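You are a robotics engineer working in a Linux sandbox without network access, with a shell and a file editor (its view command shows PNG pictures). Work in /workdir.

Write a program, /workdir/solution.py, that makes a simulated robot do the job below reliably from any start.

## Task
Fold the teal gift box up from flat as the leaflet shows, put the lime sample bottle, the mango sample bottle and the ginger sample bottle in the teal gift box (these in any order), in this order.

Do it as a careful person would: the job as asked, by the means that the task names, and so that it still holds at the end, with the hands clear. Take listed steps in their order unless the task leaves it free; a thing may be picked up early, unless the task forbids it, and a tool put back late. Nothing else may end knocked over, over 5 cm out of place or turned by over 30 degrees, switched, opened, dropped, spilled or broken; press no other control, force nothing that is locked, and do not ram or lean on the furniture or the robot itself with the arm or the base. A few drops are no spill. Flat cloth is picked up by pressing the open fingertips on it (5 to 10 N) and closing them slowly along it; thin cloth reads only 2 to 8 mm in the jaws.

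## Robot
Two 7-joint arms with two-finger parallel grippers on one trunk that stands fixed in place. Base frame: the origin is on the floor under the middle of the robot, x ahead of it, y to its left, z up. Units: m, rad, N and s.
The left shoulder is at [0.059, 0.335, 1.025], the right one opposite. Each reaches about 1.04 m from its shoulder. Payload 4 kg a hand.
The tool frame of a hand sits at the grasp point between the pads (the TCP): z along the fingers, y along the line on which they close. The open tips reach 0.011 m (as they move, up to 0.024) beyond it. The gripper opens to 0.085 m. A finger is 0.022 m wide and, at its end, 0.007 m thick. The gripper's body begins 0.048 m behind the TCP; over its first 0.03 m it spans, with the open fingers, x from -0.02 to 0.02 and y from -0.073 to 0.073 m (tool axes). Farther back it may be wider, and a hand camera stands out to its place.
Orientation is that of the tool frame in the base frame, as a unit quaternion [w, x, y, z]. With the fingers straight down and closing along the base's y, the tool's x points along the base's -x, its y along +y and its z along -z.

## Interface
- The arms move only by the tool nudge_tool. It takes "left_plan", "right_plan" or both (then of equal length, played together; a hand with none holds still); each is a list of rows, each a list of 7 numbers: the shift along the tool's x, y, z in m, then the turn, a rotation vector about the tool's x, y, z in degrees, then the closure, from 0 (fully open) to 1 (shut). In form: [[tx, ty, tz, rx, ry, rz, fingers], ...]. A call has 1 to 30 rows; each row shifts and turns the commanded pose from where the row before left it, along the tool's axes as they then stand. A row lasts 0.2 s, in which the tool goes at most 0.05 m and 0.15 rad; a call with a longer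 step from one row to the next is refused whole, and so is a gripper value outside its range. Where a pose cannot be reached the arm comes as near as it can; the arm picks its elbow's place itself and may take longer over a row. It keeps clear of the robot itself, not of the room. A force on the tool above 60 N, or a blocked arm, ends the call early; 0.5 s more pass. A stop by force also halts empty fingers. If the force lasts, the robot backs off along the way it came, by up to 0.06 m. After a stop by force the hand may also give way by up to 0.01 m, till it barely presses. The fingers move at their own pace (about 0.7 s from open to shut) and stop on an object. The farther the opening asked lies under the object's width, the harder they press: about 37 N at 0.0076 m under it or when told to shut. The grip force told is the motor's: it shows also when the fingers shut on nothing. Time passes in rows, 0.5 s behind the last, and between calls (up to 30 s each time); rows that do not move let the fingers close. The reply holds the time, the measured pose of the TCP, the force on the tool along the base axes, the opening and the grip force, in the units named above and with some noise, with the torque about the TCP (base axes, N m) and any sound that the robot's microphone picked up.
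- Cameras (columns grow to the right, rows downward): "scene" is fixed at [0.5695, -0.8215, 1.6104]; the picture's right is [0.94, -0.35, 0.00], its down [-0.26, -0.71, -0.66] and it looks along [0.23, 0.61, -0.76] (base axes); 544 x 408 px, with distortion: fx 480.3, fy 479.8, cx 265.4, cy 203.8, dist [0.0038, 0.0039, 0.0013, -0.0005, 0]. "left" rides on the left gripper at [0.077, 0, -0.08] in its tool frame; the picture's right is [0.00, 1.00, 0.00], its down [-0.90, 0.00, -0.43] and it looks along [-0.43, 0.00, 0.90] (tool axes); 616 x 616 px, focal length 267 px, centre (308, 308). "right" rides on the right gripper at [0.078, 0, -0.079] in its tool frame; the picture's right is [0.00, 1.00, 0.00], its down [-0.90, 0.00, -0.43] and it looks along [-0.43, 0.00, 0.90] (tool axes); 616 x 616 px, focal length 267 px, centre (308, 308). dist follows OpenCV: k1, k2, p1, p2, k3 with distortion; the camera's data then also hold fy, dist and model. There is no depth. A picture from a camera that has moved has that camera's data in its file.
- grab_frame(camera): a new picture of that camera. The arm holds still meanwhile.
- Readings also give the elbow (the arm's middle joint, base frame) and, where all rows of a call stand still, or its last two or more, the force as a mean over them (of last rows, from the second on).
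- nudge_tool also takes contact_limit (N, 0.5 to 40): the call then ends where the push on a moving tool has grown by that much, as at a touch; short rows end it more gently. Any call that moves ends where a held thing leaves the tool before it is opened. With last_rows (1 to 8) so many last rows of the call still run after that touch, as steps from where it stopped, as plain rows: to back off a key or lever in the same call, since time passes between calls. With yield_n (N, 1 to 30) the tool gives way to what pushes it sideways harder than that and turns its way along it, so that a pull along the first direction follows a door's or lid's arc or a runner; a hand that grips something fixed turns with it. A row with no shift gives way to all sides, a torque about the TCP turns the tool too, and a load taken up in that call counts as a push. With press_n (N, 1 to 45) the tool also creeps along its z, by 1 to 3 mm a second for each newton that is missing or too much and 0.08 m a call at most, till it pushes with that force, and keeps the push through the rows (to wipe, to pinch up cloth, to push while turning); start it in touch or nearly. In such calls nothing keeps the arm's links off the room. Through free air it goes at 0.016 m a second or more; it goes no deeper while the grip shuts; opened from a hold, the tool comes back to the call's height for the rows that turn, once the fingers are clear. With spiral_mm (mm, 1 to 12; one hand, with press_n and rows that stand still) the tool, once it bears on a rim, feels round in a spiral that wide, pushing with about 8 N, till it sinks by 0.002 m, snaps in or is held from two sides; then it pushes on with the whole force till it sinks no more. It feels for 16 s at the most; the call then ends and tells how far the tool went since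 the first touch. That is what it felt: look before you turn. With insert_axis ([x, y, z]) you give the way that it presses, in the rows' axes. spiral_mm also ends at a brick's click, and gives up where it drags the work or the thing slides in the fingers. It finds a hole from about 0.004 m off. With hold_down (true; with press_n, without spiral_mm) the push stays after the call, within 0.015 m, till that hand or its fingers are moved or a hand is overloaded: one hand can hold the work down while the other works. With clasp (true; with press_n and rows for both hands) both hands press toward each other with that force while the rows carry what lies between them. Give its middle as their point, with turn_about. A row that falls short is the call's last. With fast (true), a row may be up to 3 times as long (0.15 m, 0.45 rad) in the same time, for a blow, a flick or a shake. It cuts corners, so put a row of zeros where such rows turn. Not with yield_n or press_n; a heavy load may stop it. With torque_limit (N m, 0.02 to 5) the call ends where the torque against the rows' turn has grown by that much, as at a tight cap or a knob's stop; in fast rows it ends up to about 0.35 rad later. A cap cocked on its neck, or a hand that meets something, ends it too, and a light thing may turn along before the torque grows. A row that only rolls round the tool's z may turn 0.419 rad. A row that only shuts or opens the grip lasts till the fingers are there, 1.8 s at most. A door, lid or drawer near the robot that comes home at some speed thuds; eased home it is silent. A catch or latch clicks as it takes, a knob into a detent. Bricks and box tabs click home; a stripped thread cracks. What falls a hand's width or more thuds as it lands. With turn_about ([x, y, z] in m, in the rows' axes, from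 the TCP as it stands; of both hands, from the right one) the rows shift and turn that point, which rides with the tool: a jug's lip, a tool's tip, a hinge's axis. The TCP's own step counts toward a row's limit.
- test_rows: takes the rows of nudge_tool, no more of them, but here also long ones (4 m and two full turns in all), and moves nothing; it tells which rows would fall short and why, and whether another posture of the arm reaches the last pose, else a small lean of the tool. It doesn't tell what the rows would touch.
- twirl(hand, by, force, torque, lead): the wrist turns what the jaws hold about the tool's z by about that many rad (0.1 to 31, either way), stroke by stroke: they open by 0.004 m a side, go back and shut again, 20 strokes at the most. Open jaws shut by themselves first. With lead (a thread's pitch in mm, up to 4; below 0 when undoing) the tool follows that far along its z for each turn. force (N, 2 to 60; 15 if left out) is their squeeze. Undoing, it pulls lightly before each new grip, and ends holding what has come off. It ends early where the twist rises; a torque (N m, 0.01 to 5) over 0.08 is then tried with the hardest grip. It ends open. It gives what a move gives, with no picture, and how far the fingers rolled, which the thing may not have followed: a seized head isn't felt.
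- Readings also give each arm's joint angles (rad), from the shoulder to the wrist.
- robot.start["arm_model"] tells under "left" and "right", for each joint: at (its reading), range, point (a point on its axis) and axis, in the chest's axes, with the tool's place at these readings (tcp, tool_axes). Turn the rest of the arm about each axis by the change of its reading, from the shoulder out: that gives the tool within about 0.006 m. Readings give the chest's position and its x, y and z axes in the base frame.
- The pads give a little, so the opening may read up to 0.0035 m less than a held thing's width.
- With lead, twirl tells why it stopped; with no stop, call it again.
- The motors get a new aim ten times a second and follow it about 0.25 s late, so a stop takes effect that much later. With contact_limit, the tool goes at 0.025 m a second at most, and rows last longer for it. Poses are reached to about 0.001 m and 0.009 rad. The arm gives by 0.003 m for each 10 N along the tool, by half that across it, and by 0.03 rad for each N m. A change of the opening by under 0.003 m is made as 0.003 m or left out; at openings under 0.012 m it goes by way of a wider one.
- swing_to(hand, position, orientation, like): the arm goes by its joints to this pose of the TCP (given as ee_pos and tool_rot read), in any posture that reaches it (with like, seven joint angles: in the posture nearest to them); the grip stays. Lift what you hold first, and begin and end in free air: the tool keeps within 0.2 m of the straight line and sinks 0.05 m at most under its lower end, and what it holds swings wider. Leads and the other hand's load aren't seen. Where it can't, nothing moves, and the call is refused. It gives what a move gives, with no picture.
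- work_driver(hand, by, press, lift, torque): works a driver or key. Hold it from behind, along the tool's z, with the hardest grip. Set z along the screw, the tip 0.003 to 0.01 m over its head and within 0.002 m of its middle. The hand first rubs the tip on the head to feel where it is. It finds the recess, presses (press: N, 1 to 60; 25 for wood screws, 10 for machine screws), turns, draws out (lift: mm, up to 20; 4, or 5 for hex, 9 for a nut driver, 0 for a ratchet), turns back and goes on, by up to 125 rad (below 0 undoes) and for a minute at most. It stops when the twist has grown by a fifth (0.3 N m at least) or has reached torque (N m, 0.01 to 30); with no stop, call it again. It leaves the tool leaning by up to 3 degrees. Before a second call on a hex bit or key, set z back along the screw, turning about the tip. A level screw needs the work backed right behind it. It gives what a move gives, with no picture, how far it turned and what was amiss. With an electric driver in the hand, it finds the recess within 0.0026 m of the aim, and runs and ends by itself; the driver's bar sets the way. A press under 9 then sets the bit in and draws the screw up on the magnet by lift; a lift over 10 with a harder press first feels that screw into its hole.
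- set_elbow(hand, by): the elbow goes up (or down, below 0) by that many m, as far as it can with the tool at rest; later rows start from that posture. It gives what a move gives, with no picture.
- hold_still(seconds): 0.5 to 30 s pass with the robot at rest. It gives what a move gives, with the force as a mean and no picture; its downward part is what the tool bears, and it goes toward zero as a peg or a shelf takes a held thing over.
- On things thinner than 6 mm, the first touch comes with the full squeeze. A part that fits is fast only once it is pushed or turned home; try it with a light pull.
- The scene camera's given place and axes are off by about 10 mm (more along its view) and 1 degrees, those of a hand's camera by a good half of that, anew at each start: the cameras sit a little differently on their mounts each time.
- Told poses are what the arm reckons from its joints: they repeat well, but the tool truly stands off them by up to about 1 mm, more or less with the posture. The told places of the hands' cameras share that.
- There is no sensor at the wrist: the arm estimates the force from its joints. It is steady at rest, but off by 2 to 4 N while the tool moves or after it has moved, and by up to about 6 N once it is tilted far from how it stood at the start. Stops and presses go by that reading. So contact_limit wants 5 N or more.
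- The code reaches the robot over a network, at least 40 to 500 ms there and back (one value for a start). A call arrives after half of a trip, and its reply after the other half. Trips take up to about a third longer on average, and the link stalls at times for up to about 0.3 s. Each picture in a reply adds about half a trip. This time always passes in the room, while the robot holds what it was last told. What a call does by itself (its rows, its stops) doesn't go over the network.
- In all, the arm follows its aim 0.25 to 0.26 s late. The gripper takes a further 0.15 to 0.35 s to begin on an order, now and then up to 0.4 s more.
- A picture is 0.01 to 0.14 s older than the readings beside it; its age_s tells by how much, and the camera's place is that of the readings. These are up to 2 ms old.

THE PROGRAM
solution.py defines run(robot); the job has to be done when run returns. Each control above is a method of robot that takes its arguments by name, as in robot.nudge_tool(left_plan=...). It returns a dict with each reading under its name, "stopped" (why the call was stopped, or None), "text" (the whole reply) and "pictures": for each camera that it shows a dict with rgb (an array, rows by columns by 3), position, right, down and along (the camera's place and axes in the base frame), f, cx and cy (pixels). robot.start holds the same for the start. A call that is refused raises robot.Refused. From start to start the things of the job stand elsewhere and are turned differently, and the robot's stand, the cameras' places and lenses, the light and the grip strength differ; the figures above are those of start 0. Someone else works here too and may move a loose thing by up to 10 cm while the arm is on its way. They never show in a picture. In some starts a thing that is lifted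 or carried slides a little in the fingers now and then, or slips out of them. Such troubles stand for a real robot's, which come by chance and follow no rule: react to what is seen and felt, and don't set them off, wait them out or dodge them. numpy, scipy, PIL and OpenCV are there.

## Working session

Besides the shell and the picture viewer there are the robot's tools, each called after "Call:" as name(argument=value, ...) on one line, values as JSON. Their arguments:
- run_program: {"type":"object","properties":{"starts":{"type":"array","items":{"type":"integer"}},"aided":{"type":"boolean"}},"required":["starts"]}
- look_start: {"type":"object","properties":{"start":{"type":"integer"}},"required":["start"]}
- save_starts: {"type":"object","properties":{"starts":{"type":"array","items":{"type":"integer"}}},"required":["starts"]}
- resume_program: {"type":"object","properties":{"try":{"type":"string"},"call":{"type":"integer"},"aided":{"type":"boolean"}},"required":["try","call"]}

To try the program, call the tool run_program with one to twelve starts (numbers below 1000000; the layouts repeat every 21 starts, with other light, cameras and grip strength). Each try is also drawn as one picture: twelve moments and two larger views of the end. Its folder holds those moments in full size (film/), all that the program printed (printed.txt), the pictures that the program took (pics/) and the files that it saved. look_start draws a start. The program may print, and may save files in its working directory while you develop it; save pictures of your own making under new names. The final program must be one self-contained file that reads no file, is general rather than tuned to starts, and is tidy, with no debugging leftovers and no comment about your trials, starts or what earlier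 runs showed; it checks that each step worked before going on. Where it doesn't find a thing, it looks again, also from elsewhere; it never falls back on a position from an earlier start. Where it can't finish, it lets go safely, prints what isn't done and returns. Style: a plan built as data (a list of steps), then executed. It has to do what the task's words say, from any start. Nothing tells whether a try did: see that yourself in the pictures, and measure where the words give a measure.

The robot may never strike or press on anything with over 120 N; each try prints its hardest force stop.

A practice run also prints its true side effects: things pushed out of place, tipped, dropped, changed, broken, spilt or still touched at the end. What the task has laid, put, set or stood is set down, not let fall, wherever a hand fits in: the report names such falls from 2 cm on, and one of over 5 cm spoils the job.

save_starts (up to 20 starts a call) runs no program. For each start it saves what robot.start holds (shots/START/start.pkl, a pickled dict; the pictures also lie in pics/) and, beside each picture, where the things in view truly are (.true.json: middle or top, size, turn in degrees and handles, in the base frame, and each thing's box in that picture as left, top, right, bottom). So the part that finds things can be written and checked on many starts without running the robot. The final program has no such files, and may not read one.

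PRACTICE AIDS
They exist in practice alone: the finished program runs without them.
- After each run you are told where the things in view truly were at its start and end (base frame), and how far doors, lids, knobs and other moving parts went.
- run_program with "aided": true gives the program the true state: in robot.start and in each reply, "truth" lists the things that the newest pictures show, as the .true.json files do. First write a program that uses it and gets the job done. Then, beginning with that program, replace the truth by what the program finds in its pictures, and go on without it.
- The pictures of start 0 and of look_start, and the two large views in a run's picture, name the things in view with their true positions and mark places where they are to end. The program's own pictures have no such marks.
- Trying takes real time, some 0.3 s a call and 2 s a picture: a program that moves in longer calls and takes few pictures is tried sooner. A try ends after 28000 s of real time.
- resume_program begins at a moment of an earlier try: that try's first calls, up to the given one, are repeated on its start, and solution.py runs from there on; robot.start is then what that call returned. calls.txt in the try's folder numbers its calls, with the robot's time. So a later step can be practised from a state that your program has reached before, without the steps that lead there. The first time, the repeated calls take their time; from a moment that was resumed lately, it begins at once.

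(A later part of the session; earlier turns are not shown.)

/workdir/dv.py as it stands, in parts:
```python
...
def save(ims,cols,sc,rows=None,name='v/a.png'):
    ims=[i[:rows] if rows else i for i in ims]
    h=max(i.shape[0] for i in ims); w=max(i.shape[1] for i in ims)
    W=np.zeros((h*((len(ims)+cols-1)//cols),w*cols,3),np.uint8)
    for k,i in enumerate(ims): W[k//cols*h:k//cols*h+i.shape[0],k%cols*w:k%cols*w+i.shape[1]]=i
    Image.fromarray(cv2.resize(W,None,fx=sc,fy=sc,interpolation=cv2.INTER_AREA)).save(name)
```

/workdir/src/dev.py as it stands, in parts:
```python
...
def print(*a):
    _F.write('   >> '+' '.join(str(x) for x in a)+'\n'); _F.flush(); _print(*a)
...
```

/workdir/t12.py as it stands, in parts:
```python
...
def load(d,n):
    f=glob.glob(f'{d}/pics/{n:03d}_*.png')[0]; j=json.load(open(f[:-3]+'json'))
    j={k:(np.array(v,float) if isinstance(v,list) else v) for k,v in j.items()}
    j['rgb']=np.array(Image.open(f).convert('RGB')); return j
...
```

View /workdir/v/a.png

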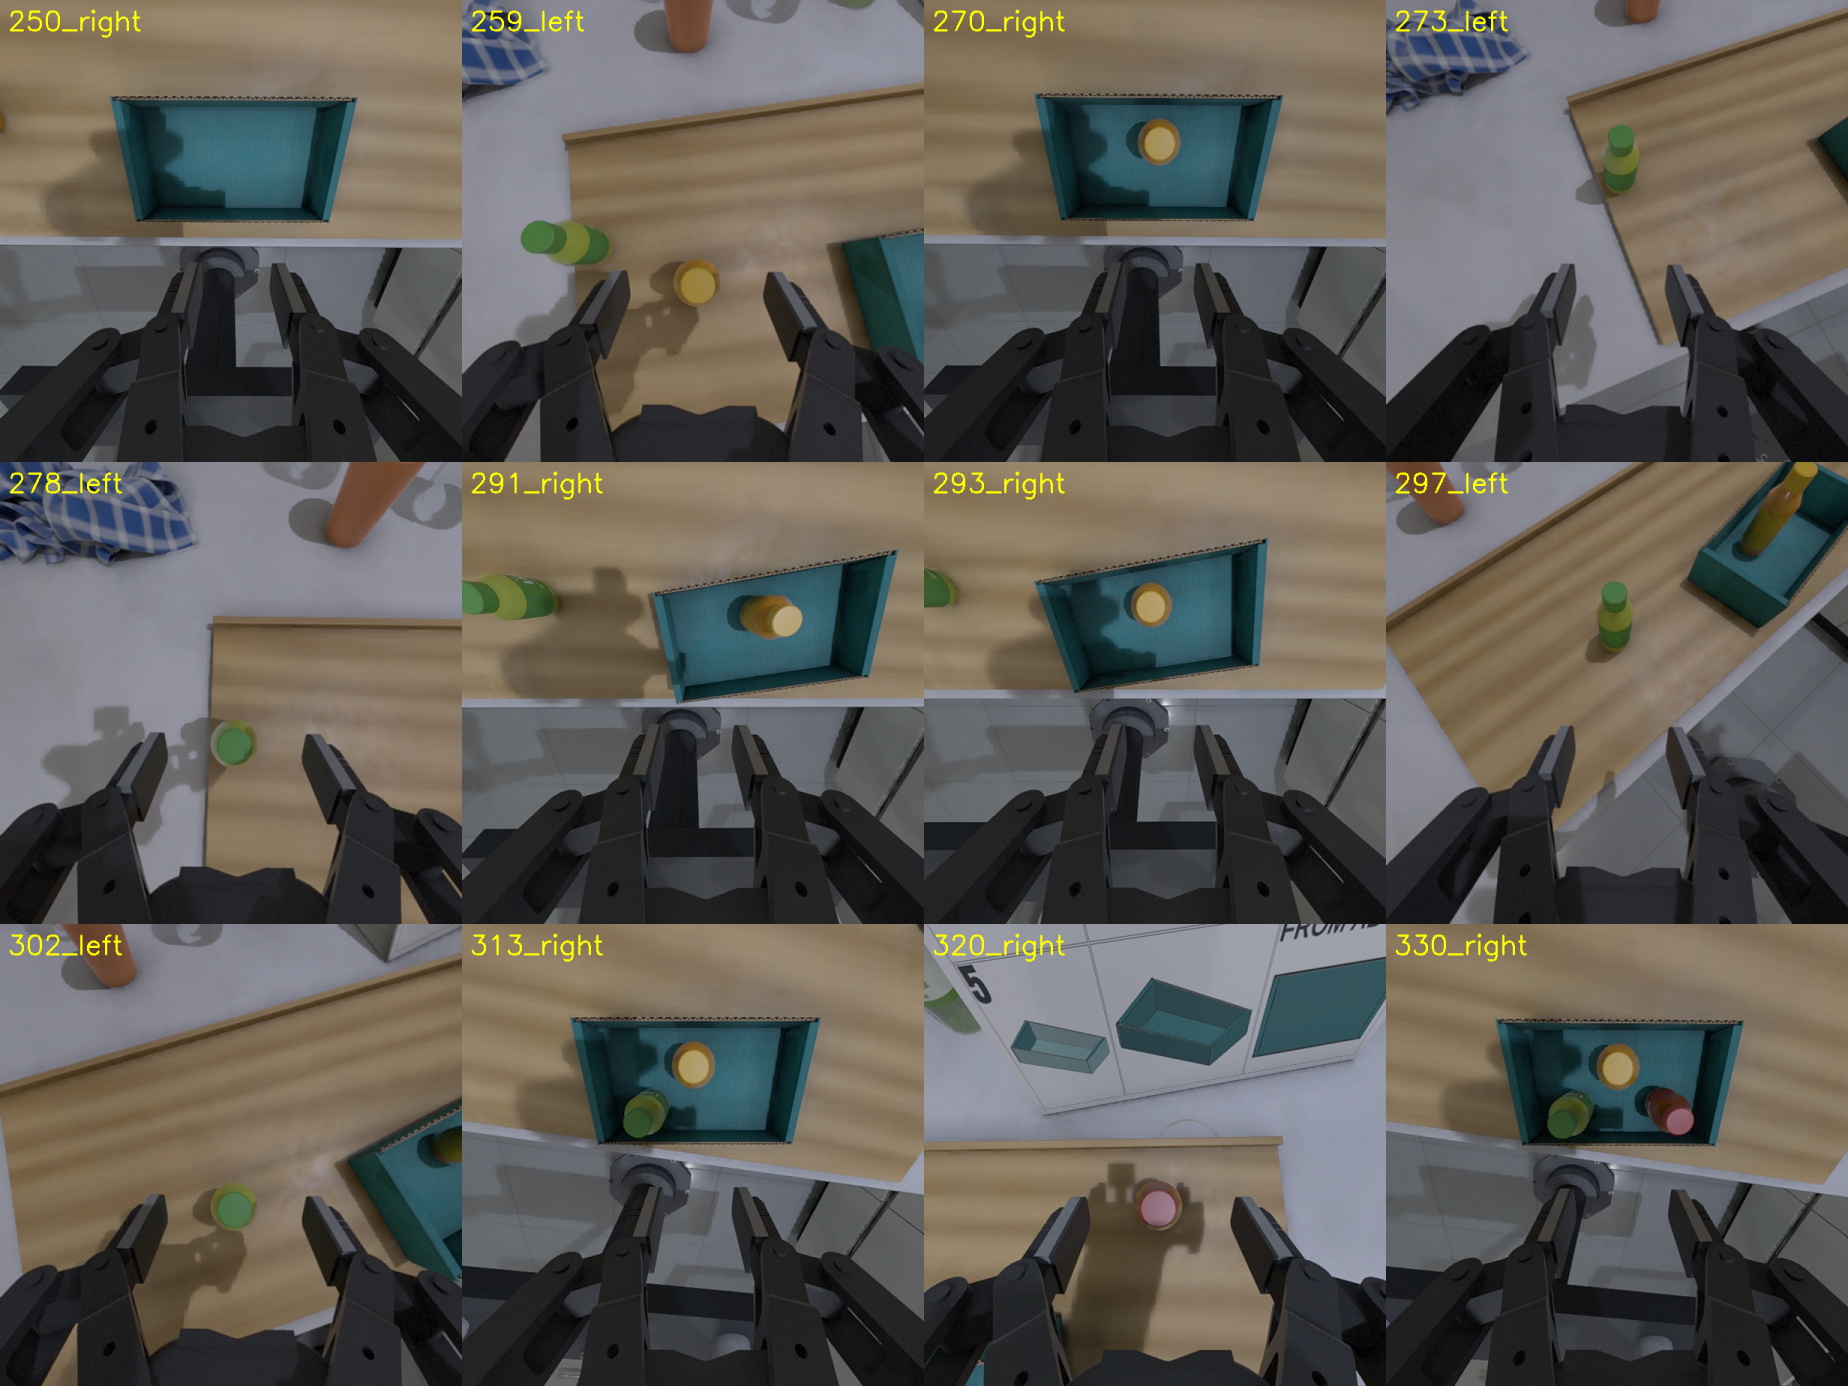

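```bash
cd /workdir; python - <<'E'
import glob,os,json,numpy as np,cv2
from PIL import Image
d='runs/042_start2001/pics/'
def cam(n):
    j=json.load(open(d+n+'.json')); return j
print(cam('270_right'))
def proj(j,P):
    P=np.array(P)-np.array(j['position']); z=P@np.array(j['along'])
    return np.stack([j['cx']+j['f']*(P@np.array(j['right']))/z, j['cy']+j['f']*(P@np.array(j['down']))/z],-1)
def back(j,uv,z):
    r=np.array(j['along'])+(uv[0]-j['cx'])/j['f']*np.array(j['right'])+(uv[1]-j['cy'])/j['f']*np.array(j['down'])
    p=np.array(j['position']); return p+r*(z-p[2])/r[2]
k=616/462
old=[back(cam('270_right'),((u-924)*k,v*k),0.772) for u,v in ((1036,96),(1282,97),(1255,220),(1062,219))]
new=[back(cam('291_right'),((u-462)*k,(v-462)*k),0.772) for u,v in ((654,595),(897,551),(869,676),(678,702))]
print(np.mean(old,0),np.mean(new,0))
ims=[]
for n in ['273_left','275_left','297_left']:
    im=np.array(Image.open(d+n+'.png').convert('RGB'))
    im=(255*(im/255.)**0.7).astype(np.uint8).copy()
    for Q,c in ((old,(255,0,255)),(new,(255,255,0))):
        cv2.polylines(im,[proj(cam(n),Q).astype(np.int32)],True,c,1)
    cv2.putText(im,n,(10,40),0,1.2,(255,255,0),2)
    ims.append(im)
Image.fromarray(np.hstack(ims)).save('v/a.png')
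E
```

```text
{'position': [0.6913, -0.0647, 0.9989], 'right': [0.0068, -1.0, 0.0004], 'down': [-0.9025, -0.0059, 0.4308], 'along': [-0.4308, -0.0033, -0.9025], 'f': 267.4, 'cx': 308.0, 'cy': 308.0, 'age_s': 0.03}
[ 0.66156136 -0.06917958  0.772     ] [ 0.64951736 -0.15276556  0.772     ]
```

View /workdir/v/a.png

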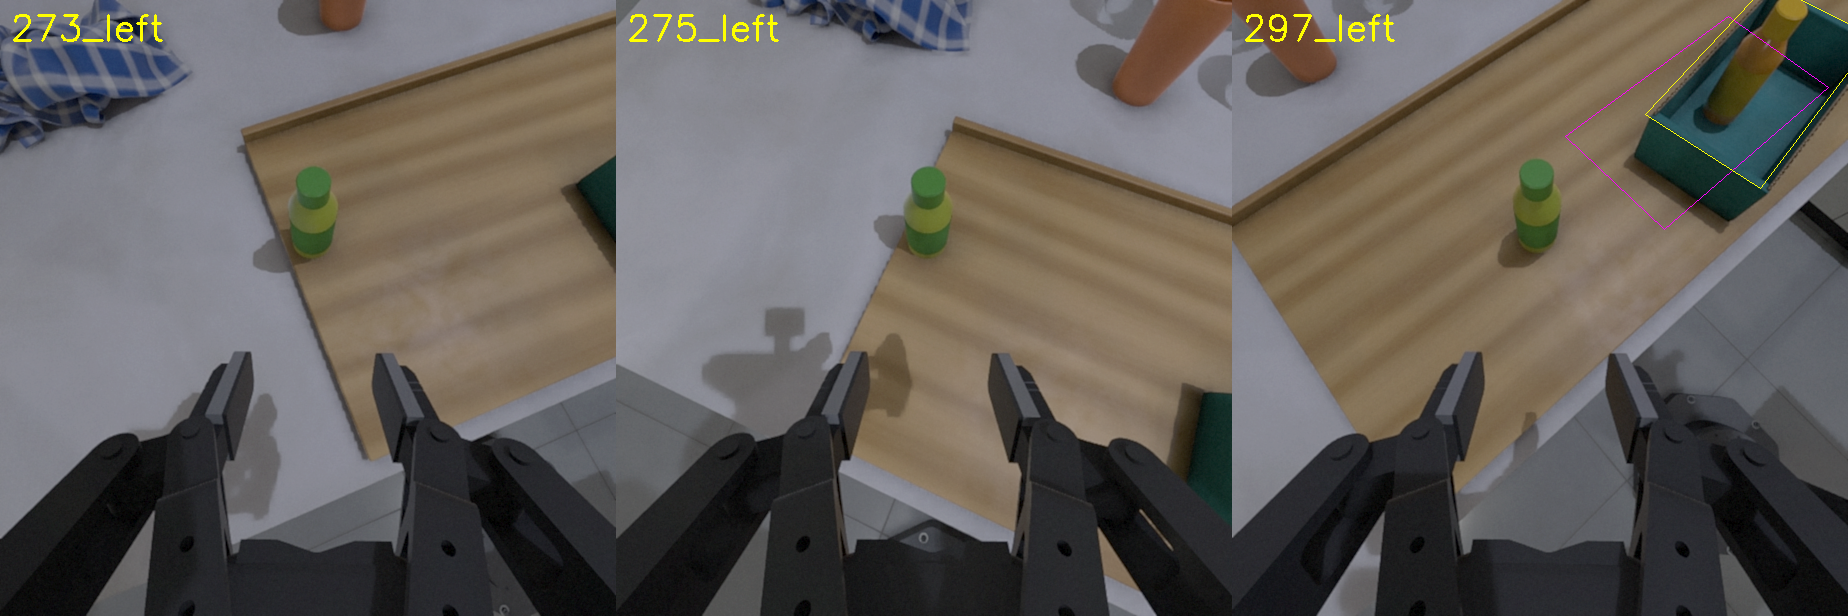

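Call:
run_program(starts=[30012,30013,30014,30015,30016,30017,30018,30019,30020,30021,30022,30023])

```text
start 30012: the program ran to its end; ended at 621 s after 260 calls; force stops 0; side effects: none; picture: runs/043_start30012/film.png
truly, at the start (base frame, m): teal gift box middle [0.678, -0.049, 0.723], turned -90.0 degrees; lime sample bottle middle [0.655, 0.288, 0.768], turned -9.0 degrees; teal gift box inside top [0.682, -0.049, 0.725], turned -90.0 degrees; mango sample bottle middle [0.824, 0.232, 0.768], turned 136.0 degrees; ginger sample bottle middle [0.875, -0.075, 0.768], turned 170.0 degrees; teal gift box right front ear middle [0.593, -0.186, 0.723], turned to 0.0 degrees (shut 90.0, open 0.0); teal gift box right wall top middle [0.678, -0.214, 0.723], turned to 0.0 degrees (shut 90.0, open 0.0); teal gift box right outer wall middle [0.678, -0.187, 0.723], turned to 0.0 degrees (shut 90.0, open 0.0); teal gift box right inner wall middle [0.678, -0.241, 0.723], turned to 0.0 degrees (shut 90.0, open 0.0); teal gift box front wall middle [0.592, -0.049, 0.723], turned to 0.0 degrees (shut 90.0, open 0.0); teal gift box left inner wall middle [0.678, 0.142, 0.723], turned to 0.0 degrees (shut 90.0, open 0.0); teal gift box right back ear middle [0.762, -0.186, 0.723], turned to 0.0 degrees (shut 90.0, open 0.0); teal gift box left front ear middle [0.593, 0.087, 0.723], turned to 0.0 degrees (shut 90.0, open 0.0); teal gift box left wall top middle [0.678, 0.115, 0.723], turned to 0.0 degrees (shut 90.0, open 0.0); bamboo board middle [0.733, -0.049, 0.722], turned -90.0 degrees; teal gift box left outer wall middle [0.678, 0.088, 0.723], turned to 0.0 degrees (shut 90.0, open 0.0)
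truly, at the end (base frame, m): teal gift box middle [0.663, -0.056, 0.723], turned -91.0 degrees; lime sample bottle middle [0.641, 0.0, 0.771], turned -5.0 degrees; mango sample bottle middle [0.687, -0.054, 0.771], turned 142.0 degrees; ginger sample bottle middle [0.638, -0.106, 0.771], turned 154.0 degrees; teal gift box right wall top middle [0.662, -0.166, 0.771], turned to 92.1 degrees (shut 90.0, open 0.0); teal gift box right outer wall middle [0.662, -0.169, 0.748], turned to 89.4 degrees (shut 90.0, open 0.0); teal gift box front wall middle [0.602, -0.055, 0.748], turned to 89.8 degrees (shut 90.0, open 0.0); teal gift box left wall top middle [0.664, 0.055, 0.771], turned to 92.3 degrees (shut 90.0, open 0.0); teal gift box left outer wall middle [0.664, 0.058, 0.748], turned to 89.4 degrees (shut 90.0, open 0.0); teal gift box left inner wall middle [0.664, 0.051, 0.748], turned to 86.8 degrees (shut 90.0, open 0.0)
truly, parts that move: teal gift box right front ear turns from 90 (shut) to 0 (open) degrees: 0 at the start, -76.4 to 169.7 on the way, 89.5 at the end; teal gift box right wall top turns from 90 (shut) to 0 (open) degrees: 0 at the start, 0 to 97.6 on the way, 92.1 at the end; teal gift box right outer wall turns from 90 (shut) to 0 (open) degrees: 0 at the start, 0 to 90.6 on the way, 89.4 at the end; teal gift box right inner wall turns from 90 (shut) to 0 (open) degrees: 0 at the start, 0 to 108.9 on the way, 87 at the end; teal gift box front wall turns from 90 (shut) to 0 (open) degrees: 0 at the start, 0 to 160.5 on the way, 89.8 at the end; teal gift box left inner wall turns from 90 (shut) to 0 (open) degrees: 0 at the start, 0 to 108.8 on the way, 86.8 at the end; teal gift box right back ear turns from 90 (shut) to 0 (open) degrees: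 0 at the start, -77.2 to 167.1 on the way, 89.5 at the end; teal gift box left front ear turns from 90 (shut) to 0 (open) degrees: 0 at the start, -76.4 to 168.9 on the way, 89.5 at the end
The box is folded and holds the three bottles.

start 30013: the program ran to its end; ended at 634 s after 265 calls; force stops 0; side effects: none; picture: runs/043_start30013/film.png
truly, at the start (base frame, m): teal gift box middle [0.675, -0.165, 0.723], turned -90.0 degrees; lime sample bottle middle [0.669, 0.147, 0.768], turned -22.0 degrees; teal gift box inside top [0.679, -0.165, 0.725], turned -90.0 degrees; mango sample bottle middle [0.744, 0.252, 0.768], turned -24.0 degrees; ginger sample bottle middle [0.875, -0.425, 0.768], turned -124.0 degrees; teal gift box right front ear middle [0.591, -0.302, 0.723], turned to 0.0 degrees (shut 90.0, open 0.0); teal gift box left front ear middle [0.591, -0.028, 0.723], turned to 0.0 degrees (shut 90.0, open 0.0); teal gift box left inner wall middle [0.675, 0.026, 0.723], turned to 0.0 degrees (shut 90.0, open 0.0); teal gift box left wall top middle [0.675, 0.0, 0.723], turned to 0.0 degrees (shut 90.0, open 0.0); teal gift box right wall top middle [0.675, -0.33, 0.723], turned to 0.0 degrees (shut 90.0, open 0.0); teal gift box right outer wall middle [0.675, -0.303, 0.723], turned to 0.0 degrees (shut 90.0, open 0.0); teal gift box right inner wall middle [0.675, -0.357, 0.723], turned to 0.0 degrees (shut 90.0, open 0.0); teal gift box left outer wall middle [0.675, -0.028, 0.723], turned to 0.0 degrees (shut 90.0, open 0.0); teal gift box front wall middle [0.589, -0.165, 0.723], turned to 0.0 degrees (shut 90.0, open 0.0); teal gift box right back ear middle [0.759, -0.302, 0.723], turned to 0.0 degrees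 (shut 90.0, open 0.0); teal gift box left back ear middle [0.759, -0.028, 0.723], turned to 0.0 degrees (shut 90.0, open 0.0)
truly, at the end (base frame, m): teal gift box middle [0.662, -0.164, 0.723], turned -90.0 degrees; lime sample bottle middle [0.684, -0.164, 0.771], turned -3.0 degrees; teal gift box inside top [0.666, -0.164, 0.725], turned -90.0 degrees; mango sample bottle middle [0.638, -0.11, 0.771], turned -14.0 degrees; ginger sample bottle middle [0.639, -0.217, 0.771], turned -116.0 degrees; teal gift box right wall top middle [0.662, -0.274, 0.771], turned to 92.2 degrees (shut 90.0, open 0.0); teal gift box front wall middle [0.6, -0.164, 0.748], turned to 89.9 degrees (shut 90.0, open 0.0); teal gift box right outer wall middle [0.662, -0.277, 0.748], turned to 89.4 degrees (shut 90.0, open 0.0); teal gift box right inner wall middle [0.662, -0.27, 0.748], turned to 87.0 degrees (shut 90.0, open 0.0); teal gift box back wall middle [0.723, -0.164, 0.748], turned to 89.8 degrees (shut 90.0, open 0.0); teal gift box left wall top middle [0.662, -0.054, 0.771], turned to 92.3 degrees (shut 90.0, open 0.0); teal gift box left inner wall middle [0.662, -0.057, 0.748], turned to 86.9 degrees (shut 90.0, open 0.0); teal gift box left outer wall middle [0.662, -0.05, 0.748], turned to 89.4 degrees (shut 90.0, open 0.0); bamboo board middle [0.731, -0.165, 0.722], turned -90.0 degrees
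truly, parts that move: teal gift box right front ear turns from 90 (shut) to 0 (open) degrees: 0 at the start, -76.2 to 168.9 on the way, 89.5 at the end; teal gift box left front ear turns from 90 (shut) to 0 (open) degrees: 0 at the start, -76.2 to 170.3 on the way, 89.5 at the end; teal gift box left inner wall turns from 90 (shut) to 0 (open) degrees: 0 at the start, 0 to 106.1 on the way, 86.9 at the end; teal gift box left wall top turns from 90 (shut) to 0 (open) degrees: 0 at the start, 0 to 97 on the way, 92.3 at the end; teal gift box right wall top turns from 90 (shut) to 0 (open) degrees: 0 at the start, 0 to 97.3 on the way, 92.2 at the end; teal gift box right outer wall turns from 90 (shut) to 0 (open) degrees: 0 at the start, 0 to 90.6 on the way, 89.4 at the end; teal gift box right inner wall turns from 90 (shut) to 0 (open) degrees: 0 at the start, 0 to 109.1 on the way, 87 at the end; teal gift box left outer wall turns from 90 (shut) to 0 (open) degrees: 0 at the start, 0 to 90.6 on the way, 89.4 at the end
The box is folded and holds the three bottles.

start 30014: the program ran to its end; ended at 675 s after 272 calls; force stops 0; side effects: none; picture: runs/043_start30014/film.png
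truly, at the start (base frame, m): teal gift box middle [0.675, -0.215, 0.723], turned -90.0 degrees; lime sample bottle middle [0.87, -0.119, 0.768], turned -158.0 degrees; teal gift box inside top [0.679, -0.215, 0.725], turned -90.0 degrees; mango sample bottle middle [0.825, 0.01, 0.768], turned -65.0 degrees; ginger sample bottle middle [0.727, -0.469, 0.768], turned 63.0 degrees; teal gift box right front ear middle [0.591, -0.352, 0.723], turned to 0.0 degrees (shut 90.0, open 0.0); teal gift box left inner wall middle [0.675, -0.024, 0.723], turned to 0.0 degrees (shut 90.0, open 0.0); teal gift box left front ear middle [0.591, -0.078, 0.723], turned to 0.0 degrees (shut 90.0, open 0.0); teal gift box right inner wall middle [0.675, -0.407, 0.723], turned to 0.0 degrees (shut 90.0, open 0.0); teal gift box right wall top middle [0.675, -0.38, 0.723], turned to 0.0 degrees (shut 90.0, open 0.0); teal gift box right outer wall middle [0.675, -0.353, 0.723], turned to 0.0 degrees (shut 90.0, open 0.0); teal gift box left wall top middle [0.675, -0.05, 0.723], turned to 0.0 degrees (shut 90.0, open 0.0); teal gift box front wall middle [0.589, -0.215, 0.723], turned to 0.0 degrees (shut 90.0, open 0.0); teal gift box left outer wall middle [0.675, -0.078, 0.723], turned to 0.0 degrees (shut 90.0, open 0.0); teal gift box right back ear middle [0.759, -0.352, 0.723], turned to 0.0 degrees (shut 90.0, open 0.0); teal gift box left back ear middle [0.759, -0.078, 0.723], turned to 0.0 degrees (shut 90.0, open 0.0)
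truly, at the end (base frame, m): teal gift box middle [0.661, -0.196, 0.723], turned -91.0 degrees; lime sample bottle middle [0.686, -0.196, 0.771], turned -170.0 degrees; teal gift box inside top [0.665, -0.196, 0.725], turned -91.0 degrees; mango sample bottle middle [0.642, -0.142, 0.771], turned -91.0 degrees; ginger sample bottle middle [0.638, -0.248, 0.771], turned 74.0 degrees; teal gift box right wall top middle [0.66, -0.307, 0.771], turned to 92.1 degrees (shut 90.0, open 0.0); teal gift box front wall middle [0.599, -0.196, 0.748], turned to 89.8 degrees (shut 90.0, open 0.0); teal gift box right outer wall middle [0.66, -0.31, 0.748], turned to 89.4 degrees (shut 90.0, open 0.0); teal gift box right inner wall middle [0.66, -0.303, 0.748], turned to 87.0 degrees (shut 90.0, open 0.0); teal gift box left wall top middle [0.662, -0.086, 0.771], turned to 92.4 degrees (shut 90.0, open 0.0); teal gift box back wall middle [0.723, -0.197, 0.748], turned to 89.6 degrees (shut 90.0, open 0.0); teal gift box left inner wall middle [0.662, -0.09, 0.748], turned to 86.8 degrees (shut 90.0, open 0.0); teal gift box left outer wall middle [0.662, -0.083, 0.748], turned to 89.4 degrees (shut 90.0, open 0.0); bamboo board middle [0.731, -0.215, 0.722], turned -90.0 degrees
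truly, parts that move: teal gift box right front ear turns from 90 (shut) to 0 (open) degrees: 0 at the start, -72.5 to 170.5 on the way, 89.5 at the end; teal gift box left inner wall turns from 90 (shut) to 0 (open) degrees: 0 at the start, 0 to 108.3 on the way, 86.8 at the end; teal gift box left front ear turns from 90 (shut) to 0 (open) degrees: 0 at the start, -72.5 to 168.3 on the way, 89.5 at the end; teal gift box right inner wall turns from 90 (shut) to 0 (open) degrees: 0 at the start, 0 to 109.7 on the way, 87 at the end; teal gift box right wall top turns from 90 (shut) to 0 (open) degrees: 0 at the start, 0 to 95.6 on the way, 92.1 at the end; teal gift box right outer wall turns from 90 (shut) to 0 (open) degrees: 0 at the start, 0 to 90.6 on the way, 89.4 at the end; teal gift box left wall top turns from 90 (shut) to 0 (open) degrees: 0 at the start, 0 to 98.1 on the way, 92.4 at the end; teal gift box front wall turns from 90 (shut) to 0 (open) degrees: 0 at the start, 0 to 159.7 on the way, 89.8 at the end
The box is folded and holds the three bottles.

start 30015: the program ran to its end; ended at 673 s after 264 calls; force stops 0; side effects: none; picture: runs/043_start30015/film.png
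truly, at the start (base frame, m): teal gift box middle [0.675, -0.065, 0.723], turned -90.0 degrees; lime sample bottle middle [0.762, 0.337, 0.768], turned 84.0 degrees; teal gift box inside top [0.679, -0.065, 0.725], turned -90.0 degrees; mango sample bottle middle [0.709, 0.225, 0.768], turned 1.0 degrees; ginger sample bottle middle [0.839, -0.35, 0.768], turned -153.0 degrees; teal gift box right front ear middle [0.591, -0.202, 0.723], turned to 0.0 degrees (shut 90.0, open 0.0); teal gift box right inner wall middle [0.675, -0.257, 0.723], turned to 0.0 degrees (shut 90.0, open 0.0); teal gift box right wall top middle [0.675, -0.23, 0.723], turned to 0.0 degrees (shut 90.0, open 0.0); teal gift box right outer wall middle [0.675, -0.203, 0.723], turned to 0.0 degrees (shut 90.0, open 0.0); teal gift box front wall middle [0.589, -0.065, 0.723], turned to 0.0 degrees (shut 90.0, open 0.0); teal gift box right back ear middle [0.759, -0.202, 0.723], turned to 0.0 degrees (shut 90.0, open 0.0)
truly, at the end (base frame, m): teal gift box middle [0.659, -0.068, 0.723], turned -91.0 degrees; lime sample bottle middle [0.636, -0.014, 0.771], turned 82.0 degrees; mango sample bottle middle [0.682, -0.068, 0.771], turned 8.0 degrees; ginger sample bottle middle [0.636, -0.12, 0.771], turned -151.0 degrees; teal gift box right wall top middle [0.658, -0.178, 0.771], turned to 92.2 degrees (shut 90.0, open 0.0); teal gift box right outer wall middle [0.658, -0.181, 0.748], turned to 89.4 degrees (shut 90.0, open 0.0); teal gift box right inner wall middle [0.658, -0.174, 0.748], turned to 87.0 degrees (shut 90.0, open 0.0); teal gift box front wall middle [0.598, -0.067, 0.748], turned to 89.9 degrees (shut 90.0, open 0.0); teal gift box back wall middle [0.721, -0.068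, 0.748], turned to 89.6 degrees (shut 90.0, open 0.0)
truly, parts that move: teal gift box right front ear turns from 90 (shut) to 0 (open) degrees: 0 at the start, -76.8 to 168.6 on the way, 89.5 at the end; teal gift box right inner wall turns from 90 (shut) to 0 (open) degrees: 0 at the start, 0 to 108.8 on the way, 87 at the end; teal gift box right wall top turns from 90 (shut) to 0 (open) degrees: 0 at the start, 0 to 97.4 on the way, 92.2 at the end; teal gift box right outer wall turns from 90 (shut) to 0 (open) degrees: 0 at the start, 0 to 90.6 on the way, 89.4 at the end; teal gift box front wall turns from 90 (shut) to 0 (open) degrees: 0 at the start, 0 to 160.6 on the way, 89.9 at the end; teal gift box right back ear turns from 90 (shut) to 0 (open) degrees: 0 at the start, -77 to 170.1 on the way, 89.5 at the end; teal gift box left front ear turns from 90 (shut) to 0 (open) degrees: 0 at the start, -76.8 to 170.2 on the way, 89.5 at the end; teal gift box left outer wall turns from 90 (shut) to 0 (open) degrees: 0 at the start, 0 to 90.6 on the way, 89.4 at the end
The box is folded and holds the three bottles.

start 30016: the program ran to its end; ended at 644 s after 265 calls; force stops 0; side effects: none; picture: runs/043_start30016/film.png
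truly, at the start (base frame, m): teal gift box middle [0.675, -0.115, 0.723], turned -90.0 degrees; lime sample bottle middle [0.707, 0.209, 0.768], turned -161.0 degrees; teal gift box inside top [0.679, -0.115, 0.725], turned -90.0 degrees; mango sample bottle middle [0.819, 0.063, 0.768], turned 104.0 degrees; ginger sample bottle middle [0.862, -0.255, 0.768], turned -35.0 degrees; teal gift box left front ear middle [0.591, 0.022, 0.723], turned to 0.0 degrees (shut 90.0, open 0.0); teal gift box left inner wall middle [0.675, 0.076, 0.723], turned to 0.0 degrees (shut 90.0, open 0.0); teal gift box left wall top middle [0.675, 0.05, 0.723], turned to 0.0 degrees (shut 90.0, open 0.0); teal gift box right front ear middle [0.591, -0.252, 0.723], turned to 0.0 degrees (shut 90.0, open 0.0); teal gift box left outer wall middle [0.675, 0.022, 0.723], turned to 0.0 degrees (shut 90.0, open 0.0); teal gift box right inner wall middle [0.675, -0.307, 0.723], turned to 0.0 degrees (shut 90.0, open 0.0); teal gift box right wall top middle [0.675, -0.28, 0.723], turned to 0.0 degrees (shut 90.0, open 0.0); teal gift box right outer wall middle [0.675, -0.253, 0.723], turned to 0.0 degrees (shut 90.0, open 0.0); teal gift box front wall middle [0.589, -0.115, 0.723], turned to 0.0 degrees (shut 90.0, open 0.0); teal gift box left back ear middle [0.759, 0.022, 0.723], turned to 0.0 degrees (shut 90.0, open 0.0); teal gift box right back ear middle [0.759, -0.252, 0.723], turned to 0.0 degrees (shut 90.0, open 0.0)
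truly, at the end (base frame, m): teal gift box middle [0.661, -0.115, 0.723], turned -90.0 degrees; lime sample bottle middle [0.636, -0.06, 0.771], turned -154.0 degrees; mango sample bottle middle [0.681, -0.113, 0.771], turned 119.0 degrees; ginger sample bottle middle [0.64, -0.167, 0.771], turned -32.0 degrees; teal gift box right wall top middle [0.661, -0.225, 0.771], turned to 92.3 degrees (shut 90.0, open 0.0); teal gift box right outer wall middle [0.661, -0.228, 0.748], turned to 89.4 degrees (shut 90.0, open 0.0); teal gift box front wall middle [0.599, -0.115, 0.748], turned to 89.8 degrees (shut 90.0, open 0.0); teal gift box back wall middle [0.723, -0.115, 0.748], turned to 89.7 degrees (shut 90.0, open 0.0); teal gift box left wall top middle [0.661, -0.005, 0.771], turned to 92.4 degrees (shut 90.0, open 0.0)
truly, parts that move: teal gift box left front ear turns from 90 (shut) to 0 (open) degrees: 0 at the start, -72.4 to 172 on the way, 89.5 at the end; teal gift box left inner wall turns from 90 (shut) to 0 (open) degrees: 0 at the start, 0 to 108.4 on the way, 86.7 at the end; teal gift box left wall top turns from 90 (shut) to 0 (open) degrees: 0 at the start, 0 to 98.1 on the way, 92.4 at the end; teal gift box right front ear turns from 90 (shut) to 0 (open) degrees: 0 at the start, -72.4 to 165.7 on the way, 89.5 at the end; teal gift box left outer wall turns from 90 (shut) to 0 (open) degrees: 0 at the start, 0 to 90.6 on the way, 89.4 at the end; teal gift box right inner wall turns from 90 (shut) to 0 (open) degrees: 0 at the start, 0 to 108.3 on the way, 86.8 at the end; teal gift box right wall top turns from 90 (shut) to 0 (open) degrees: 0 at the start, 0 to 97.4 on the way, 92.3 at the end; teal gift box right outer wall turns from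 90 (shut) to 0 (open) degrees: 0 at the start, 0 to 90.6 on the way, 89.4 at the end
The box is folded and holds the three bottles.

start 30017: the program ran to its end; ended at 641 s after 289 calls; force stops 0; side effects: none; picture: runs/043_start30017/film.png
truly, at the start (base frame, m): teal gift box middle [0.679, -0.114, 0.723], turned -89.0 degrees; lime sample bottle middle [0.649, 0.139, 0.768], turned 148.0 degrees; teal gift box inside top [0.683, -0.114, 0.725], turned -89.0 degrees; mango sample bottle middle [0.846, 0.19, 0.768], turned -154.0 degrees; ginger sample bottle middle [0.831, -0.114, 0.768], turned 77.0 degrees; teal gift box right front ear middle [0.596, -0.252, 0.723], turned to 0.0 degrees (shut 90.0, open 0.0); teal gift box front wall middle [0.594, -0.115, 0.723], turned to 0.0 degrees (shut 90.0, open 0.0); teal gift box right outer wall middle [0.681, -0.252, 0.723], turned to 0.0 degrees (shut 90.0, open 0.0); teal gift box right wall top middle [0.681, -0.279, 0.723], turned to 0.0 degrees (shut 90.0, open 0.0); teal gift box right inner wall middle [0.681, -0.306, 0.723], turned to 0.0 degrees (shut 90.0, open 0.0); teal gift box left front ear middle [0.594, 0.022, 0.723], turned to 0.0 degrees (shut 90.0, open 0.0); teal gift box left inner wall middle [0.677, 0.077, 0.723], turned to 0.0 degrees (shut 90.0, open 0.0); teal gift box left wall top middle [0.678, 0.051, 0.723], turned to 0.0 degrees (shut 90.0, open 0.0); bamboo board middle [0.734, -0.114, 0.722], turned -89.0 degrees; teal gift box left outer wall middle [0.678, 0.023, 0.723], turned to 0.0 degrees (shut 90.0, open 0.0); teal gift box right back ear middle [0.765, -0.25, 0.723], turned to 0.0 degrees (shut 90.0, open 0.0)
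truly, at the end (base frame, m): teal gift box middle [0.666, -0.209, 0.723], turned -90.0 degrees; lime sample bottle middle [0.689, -0.209, 0.771], turned 166.0 degrees; mango sample bottle middle [0.643, -0.157, 0.771], turned -144.0 degrees; ginger sample bottle middle [0.642, -0.262, 0.771], turned 58.0 degrees; teal gift box front wall middle [0.604, -0.209, 0.748], turned to 89.8 degrees (shut 90.0, open 0.0); teal gift box right wall top middle [0.666, -0.319, 0.771], turned to 92.2 degrees (shut 90.0, open 0.0); teal gift box right inner wall middle [0.666, -0.315, 0.748], turned to 87.0 degrees (shut 90.0, open 0.0); teal gift box right outer wall middle [0.666, -0.322, 0.748], turned to 89.4 degrees (shut 90.0, open 0.0); teal gift box left wall top middle [0.665, -0.098, 0.771], turned to 92.4 degrees (shut 90.0, open 0.0); teal gift box back wall middle [0.727, -0.208, 0.748], turned to 89.7 degrees (shut 90.0, open 0.0); teal gift box left inner wall middle [0.665, -0.102, 0.748], turned to 86.8 degrees (shut 90.0, open 0.0); teal gift box left outer wall middle [0.665, -0.095, 0.748], turned to 89.4 degrees (shut 90.0, open 0.0)
truly, parts that move: teal gift box right front ear turns from 90 (shut) to 0 (open) degrees: 0 at the start, -72.1 to 170.5 on the way, 89.5 at the end; teal gift box front wall turns from 90 (shut) to 0 (open) degrees: 0 at the start, 0 to 159.6 on the way, 89.8 at the end; teal gift box right outer wall turns from 90 (shut) to 0 (open) degrees: 0 at the start, 0 to 90.7 on the way, 89.4 at the end; teal gift box right wall top turns from 90 (shut) to 0 (open) degrees: 0 at the start, 0 to 93.7 on the way, 92.2 at the end; teal gift box right inner wall turns from 90 (shut) to 0 (open) degrees: 0 at the start, 0 to 109.5 on the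 way, 87 at the end; teal gift box left front ear turns from 90 (shut) to 0 (open) degrees: 0 at the start, -72.1 to 170.3 on the way, 89.5 at the end; teal gift box left inner wall turns from 90 (shut) to 0 (open) degrees: 0 at the start, 0 to 110.3 on the way, 86.8 at the end; teal gift box left wall top turns from 90 (shut) to 0 (open) degrees: 0 at the start, 0 to 93.7 on the way, 92.4 at the end
The box is folded and holds the three bottles.

start 30018: the program ran to its end; ended at 693 s after 264 calls; force stops 0; side effects: none; picture: runs/043_start30018/film.png
truly, at the start (base frame, m): teal gift box middle [0.675, -0.115, 0.723], turned -90.0 degrees; lime sample bottle middle [0.812, 0.28, 0.768], turned 12.0 degrees; teal gift box inside top [0.679, -0.115, 0.725], turned -90.0 degrees; mango sample bottle middle [0.742, 0.258, 0.768], turned 84.0 degrees; ginger sample bottle middle [0.816, -0.371, 0.768], turned -14.0 degrees; teal gift box right front ear middle [0.591, -0.252, 0.723], turned to 0.0 degrees (shut 90.0, open 0.0); teal gift box front wall middle [0.589, -0.115, 0.723], turned to 0.0 degrees (shut 90.0, open 0.0); teal gift box left front ear middle [0.591, 0.022, 0.723], turned to 0.0 degrees (shut 90.0, open 0.0); teal gift box left inner wall middle [0.675, 0.076, 0.723], turned to 0.0 degrees (shut 90.0, open 0.0); teal gift box right outer wall middle [0.675, -0.253, 0.723], turned to 0.0 degrees (shut 90.0, open 0.0); teal gift box right wall top middle [0.675, -0.28, 0.723], turned to 0.0 degrees (shut 90.0, open 0.0); teal gift box left wall top middle [0.675, 0.05, 0.723], turned to 0.0 degrees (shut 90.0, open 0.0); teal gift box right inner wall middle [0.675, -0.307, 0.723], turned to 0.0 degrees (shut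 90.0, open 0.0); teal gift box left outer wall middle [0.675, 0.022, 0.723], turned to 0.0 degrees (shut 90.0, open 0.0); bamboo board middle [0.73, -0.115, 0.722], turned -90.0 degrees; teal gift box right back ear middle [0.759, -0.252, 0.723], turned to 0.0 degrees (shut 90.0, open 0.0)
truly, at the end (base frame, m): teal gift box middle [0.661, -0.115, 0.723], turned -90.0 degrees; lime sample bottle middle [0.636, -0.062, 0.771], turned 12.0 degrees; mango sample bottle middle [0.684, -0.113, 0.771], turned 85.0 degrees; ginger sample bottle middle [0.638, -0.168, 0.771], turned -15.0 degrees; teal gift box right wall top middle [0.662, -0.225, 0.771], turned to 92.1 degrees (shut 90.0, open 0.0); teal gift box right outer wall middle [0.662, -0.228, 0.748], turned to 89.4 degrees (shut 90.0, open 0.0); teal gift box right inner wall middle [0.662, -0.221, 0.748], turned to 87.0 degrees (shut 90.0, open 0.0); teal gift box front wall middle [0.6, -0.115, 0.748], turned to 89.8 degrees (shut 90.0, open 0.0); teal gift box back wall middle [0.723, -0.115, 0.748], turned to 90.0 degrees (shut 90.0, open 0.0); teal gift box left wall top middle [0.661, -0.005, 0.771], turned to 92.3 degrees (shut 90.0, open 0.0)
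truly, parts that move: teal gift box right front ear turns from 90 (shut) to 0 (open) degrees: 0 at the start, -75.4 to 168.7 on the way, 89.5 at the end; teal gift box front wall turns from 90 (shut) to 0 (open) degrees: 0 at the start, 0 to 160.4 on the way, 89.8 at the end; teal gift box left front ear turns from 90 (shut) to 0 (open) degrees: 0 at the start, -75.4 to 171.2 on the way, 89.5 at the end; teal gift box left inner wall turns from 90 (shut) to 0 (open) degrees: 0 at the start, 0 to 108.4 on the way, 86.8 at the end; teal gift box right outer wall turns from 90 (shut) to 0 (open) degrees: 0 at the start, 0 to 90.6 on the way, 89.4 at the end; teal gift box right wall top turns from 90 (shut) to 0 (open) degrees: 0 at the start, 0 to 97 on the way, 92.1 at the end; teal gift box left wall top turns from 90 (shut) to 0 (open) degrees: 0 at the start, 0 to 97.3 on the way, 92.3 at the end; teal gift box right inner wall turns from 90 (shut) to 0 (open) degrees: 0 at the start, 0 to 110.4 on the way, 87 at the end
The box is folded and holds the three bottles.

start 30019: the program ran to its end; ended at 653 s after 265 calls; force stops 0; side effects: none; picture: runs/043_start30019/film.png
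truly, at the start (base frame, m): teal gift box middle [0.675, -0.106, 0.723], turned -90.0 degrees; lime sample bottle middle [0.656, 0.191, 0.768], turned 148.0 degrees; teal gift box inside top [0.679, -0.106, 0.725], turned -90.0 degrees; mango sample bottle middle [0.856, 0.162, 0.768], turned 174.0 degrees; ginger sample bottle middle [0.815, -0.307, 0.768], turned -176.0 degrees; teal gift box right front ear middle [0.591, -0.243, 0.723], turned to 0.0 degrees (shut 90.0, open 0.0); teal gift box right inner wall middle [0.676, -0.298, 0.723], turned to 0.0 degrees (shut 90.0, open 0.0); teal gift box right wall top middle [0.675, -0.271, 0.723], turned to 0.0 degrees (shut 90.0, open 0.0); teal gift box right outer wall middle [0.675, -0.243, 0.723], turned to 0.0 degrees (shut 90.0, open 0.0); teal gift box front wall middle [0.589, -0.106, 0.723], turned to 0.0 degrees (shut 90.0, open 0.0); teal gift box right back ear middle [0.76, -0.242, 0.723], turned to 0.0 degrees (shut 90.0, open 0.0); teal gift box left front ear middle [0.59, 0.03, 0.723], turned to 0.0 degrees (shut 90.0, open 0.0); teal gift box left inner wall middle [0.674, 0.086, 0.723], turned to 0.0 degrees (shut 90.0, open 0.0); teal gift box left wall top middle [0.674, 0.059, 0.723], turned to 0.0 degrees (shut 90.0, open 0.0); teal gift box left outer wall middle [0.674, 0.032, 0.723], turned to 0.0 degrees (shut 90.0, open 0.0); bamboo board middle [0.73, -0.106, 0.722], turned -90.0 degrees
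truly, at the end (base frame, m): teal gift box middle [0.66, -0.105, 0.723], turned -90.0 degrees; lime sample bottle middle [0.636, -0.052, 0.771], turned 158.0 degrees; mango sample bottle middle [0.685, -0.104, 0.771], turned -179.0 degrees; ginger sample bottle middle [0.639, -0.157, 0.771], turned 179.0 degrees; teal gift box right wall top middle [0.661, -0.215, 0.771], turned to 92.3 degrees (shut 90.0, open 0.0); teal gift box right outer wall middle [0.661, -0.218, 0.748], turned to 89.4 degrees (shut 90.0, open 0.0); teal gift box right inner wall middle [0.661, -0.211, 0.748], turned to 86.9 degrees (shut 90.0, open 0.0); teal gift box front wall middle [0.599, -0.105, 0.748], turned to 89.8 degrees (shut 90.0, open 0.0); teal gift box back wall middle [0.722, -0.104, 0.748], turned to 89.6 degrees (shut 90.0, open 0.0); teal gift box left wall top middle [0.66, 0.006, 0.771], turned to 92.3 degrees (shut 90.0, open 0.0)
truly, parts that move: teal gift box right front ear turns from 90 (shut) to 0 (open) degrees: 0 at the start, -75.9 to 166.1 on the way, 89.5 at the end; teal gift box right inner wall turns from 90 (shut) to 0 (open) degrees: 0 at the start, 0 to 108.4 on the way, 86.9 at the end; teal gift box right wall top turns from 90 (shut) to 0 (open) degrees: 0 at the start, 0 to 97.5 on the way, 92.3 at the end; teal gift box right outer wall turns from 90 (shut) to 0 (open) degrees: 0 at the start, 0 to 90.6 on the way, 89.4 at the end; teal gift box front wall turns from 90 (shut) to 0 (open) degrees: 0 at the start, 0 to 160.5 on the way, 89.8 at the end; teal gift box right back ear turns from 90 (shut) to 0 (open) degrees: 0 at the start, -74.8 to 170.4 on the way, 89.5 at the end; teal gift box left front ear turns from 90 (shut) to 0 (open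) degrees: 0 at the start, -75.9 to 172 on the way, 89.5 at the end; teal gift box left inner wall turns from 90 (shut) to 0 (open) degrees: 0 at the start, 0 to 109.8 on the way, 86.8 at the end
The box is folded and holds the three bottles.

start 30020: the program ran to its end; ended at 723 s after 264 calls; force stops 0; side effects: none; picture: runs/043_start30020/film.png
truly, at the start (base frame, m): teal gift box middle [0.675, -0.065, 0.723], turned -90.0 degrees; lime sample bottle middle [0.709, 0.19, 0.768], turned -65.0 degrees; teal gift box inside top [0.679, -0.065, 0.725], turned -90.0 degrees; mango sample bottle middle [0.872, 0.054, 0.768], turned 174.0 degrees; ginger sample bottle middle [0.856, -0.286, 0.768], turned 15.0 degrees; teal gift box left front ear middle [0.591, 0.072, 0.723], turned to 0.0 degrees (shut 90.0, open 0.0); teal gift box right front ear middle [0.591, -0.202, 0.723], turned to 0.0 degrees (shut 90.0, open 0.0); teal gift box left inner wall middle [0.675, 0.126, 0.723], turned to 0.0 degrees (shut 90.0, open 0.0); teal gift box left wall top middle [0.675, 0.1, 0.723], turned to 0.0 degrees (shut 90.0, open 0.0); teal gift box left outer wall middle [0.675, 0.072, 0.723], turned to 0.0 degrees (shut 90.0, open 0.0); teal gift box right inner wall middle [0.675, -0.257, 0.723], turned to 0.0 degrees (shut 90.0, open 0.0); teal gift box right wall top middle [0.675, -0.23, 0.723], turned to 0.0 degrees (shut 90.0, open 0.0); teal gift box right outer wall middle [0.675, -0.203, 0.723], turned to 0.0 degrees (shut 90.0, open 0.0); teal gift box front wall middle [0.589, -0.065, 0.723], turned to 0.0 degrees (shut 90.0, open 0.0); teal gift box left back ear middle [0.759, 0.072, 0.723], turned to 0.0 degrees (shut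 90.0, open 0.0); teal gift box right back ear middle [0.759, -0.202, 0.723], turned to 0.0 degrees (shut 90.0, open 0.0)
truly, at the end (base frame, m): teal gift box middle [0.66, -0.071, 0.723], turned -90.0 degrees; lime sample bottle middle [0.638, -0.019, 0.771], turned -54.0 degrees; teal gift box inside top [0.664, -0.071, 0.725], turned -90.0 degrees; mango sample bottle middle [0.689, -0.072, 0.771], turned -167.0 degrees; ginger sample bottle middle [0.638, -0.124, 0.771], turned 12.0 degrees; teal gift box right wall top middle [0.66, -0.181, 0.771], turned to 92.1 degrees (shut 90.0, open 0.0); teal gift box right outer wall middle [0.66, -0.184, 0.748], turned to 89.4 degrees (shut 90.0, open 0.0); teal gift box front wall middle [0.599, -0.071, 0.748], turned to 89.8 degrees (shut 90.0, open 0.0); teal gift box left wall top middle [0.661, 0.039, 0.771], turned to 92.3 degrees (shut 90.0, open 0.0); teal gift box left outer wall middle [0.661, 0.043, 0.748], turned to 89.4 degrees (shut 90.0, open 0.0); teal gift box left inner wall middle [0.661, 0.036, 0.748], turned to 86.8 degrees (shut 90.0, open 0.0); teal gift box back wall middle [0.722, -0.071, 0.748], turned to 89.8 degrees (shut 90.0, open 0.0)
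truly, parts that move: teal gift box left front ear turns from 90 (shut) to 0 (open) degrees: 0 at the start, -77 to 172 on the way, 89.5 at the end; teal gift box right front ear turns from 90 (shut) to 0 (open) degrees: 0 at the start, -77 to 166.4 on the way, 89.5 at the end; teal gift box left inner wall turns from 90 (shut) to 0 (open) degrees: 0 at the start, 0 to 109.3 on the way, 86.8 at the end; teal gift box left wall top turns from 90 (shut) to 0 (open) degrees: 0 at the start, 0 to 96.1 on the way, 92.3 at the end; teal gift box left outer wall turns from 90 (shut) to 0 (open) degrees: 0 at the start, 0 to 90.6 on the way, 89.4 at the end; teal gift box right inner wall turns from 90 (shut) to 0 (open) degrees: 0 at the start, 0 to 108.7 on the way, 87 at the end; teal gift box right wall top turns from 90 (shut) to 0 (open) degrees: 0 at the start, 0 to 95.9 on the way, 92.1 at the end; teal gift box right outer wall turns from 90 (shut) to 0 (open) degrees: 0 at the start, 0 to 90.6 on the way, 89.4 at the end
The box is folded and holds the three bottles.

start 30021: the program ran to its end; ended at 628 s after 264 calls; force stops 0; side effects: none; picture: runs/043_start30021/film.png
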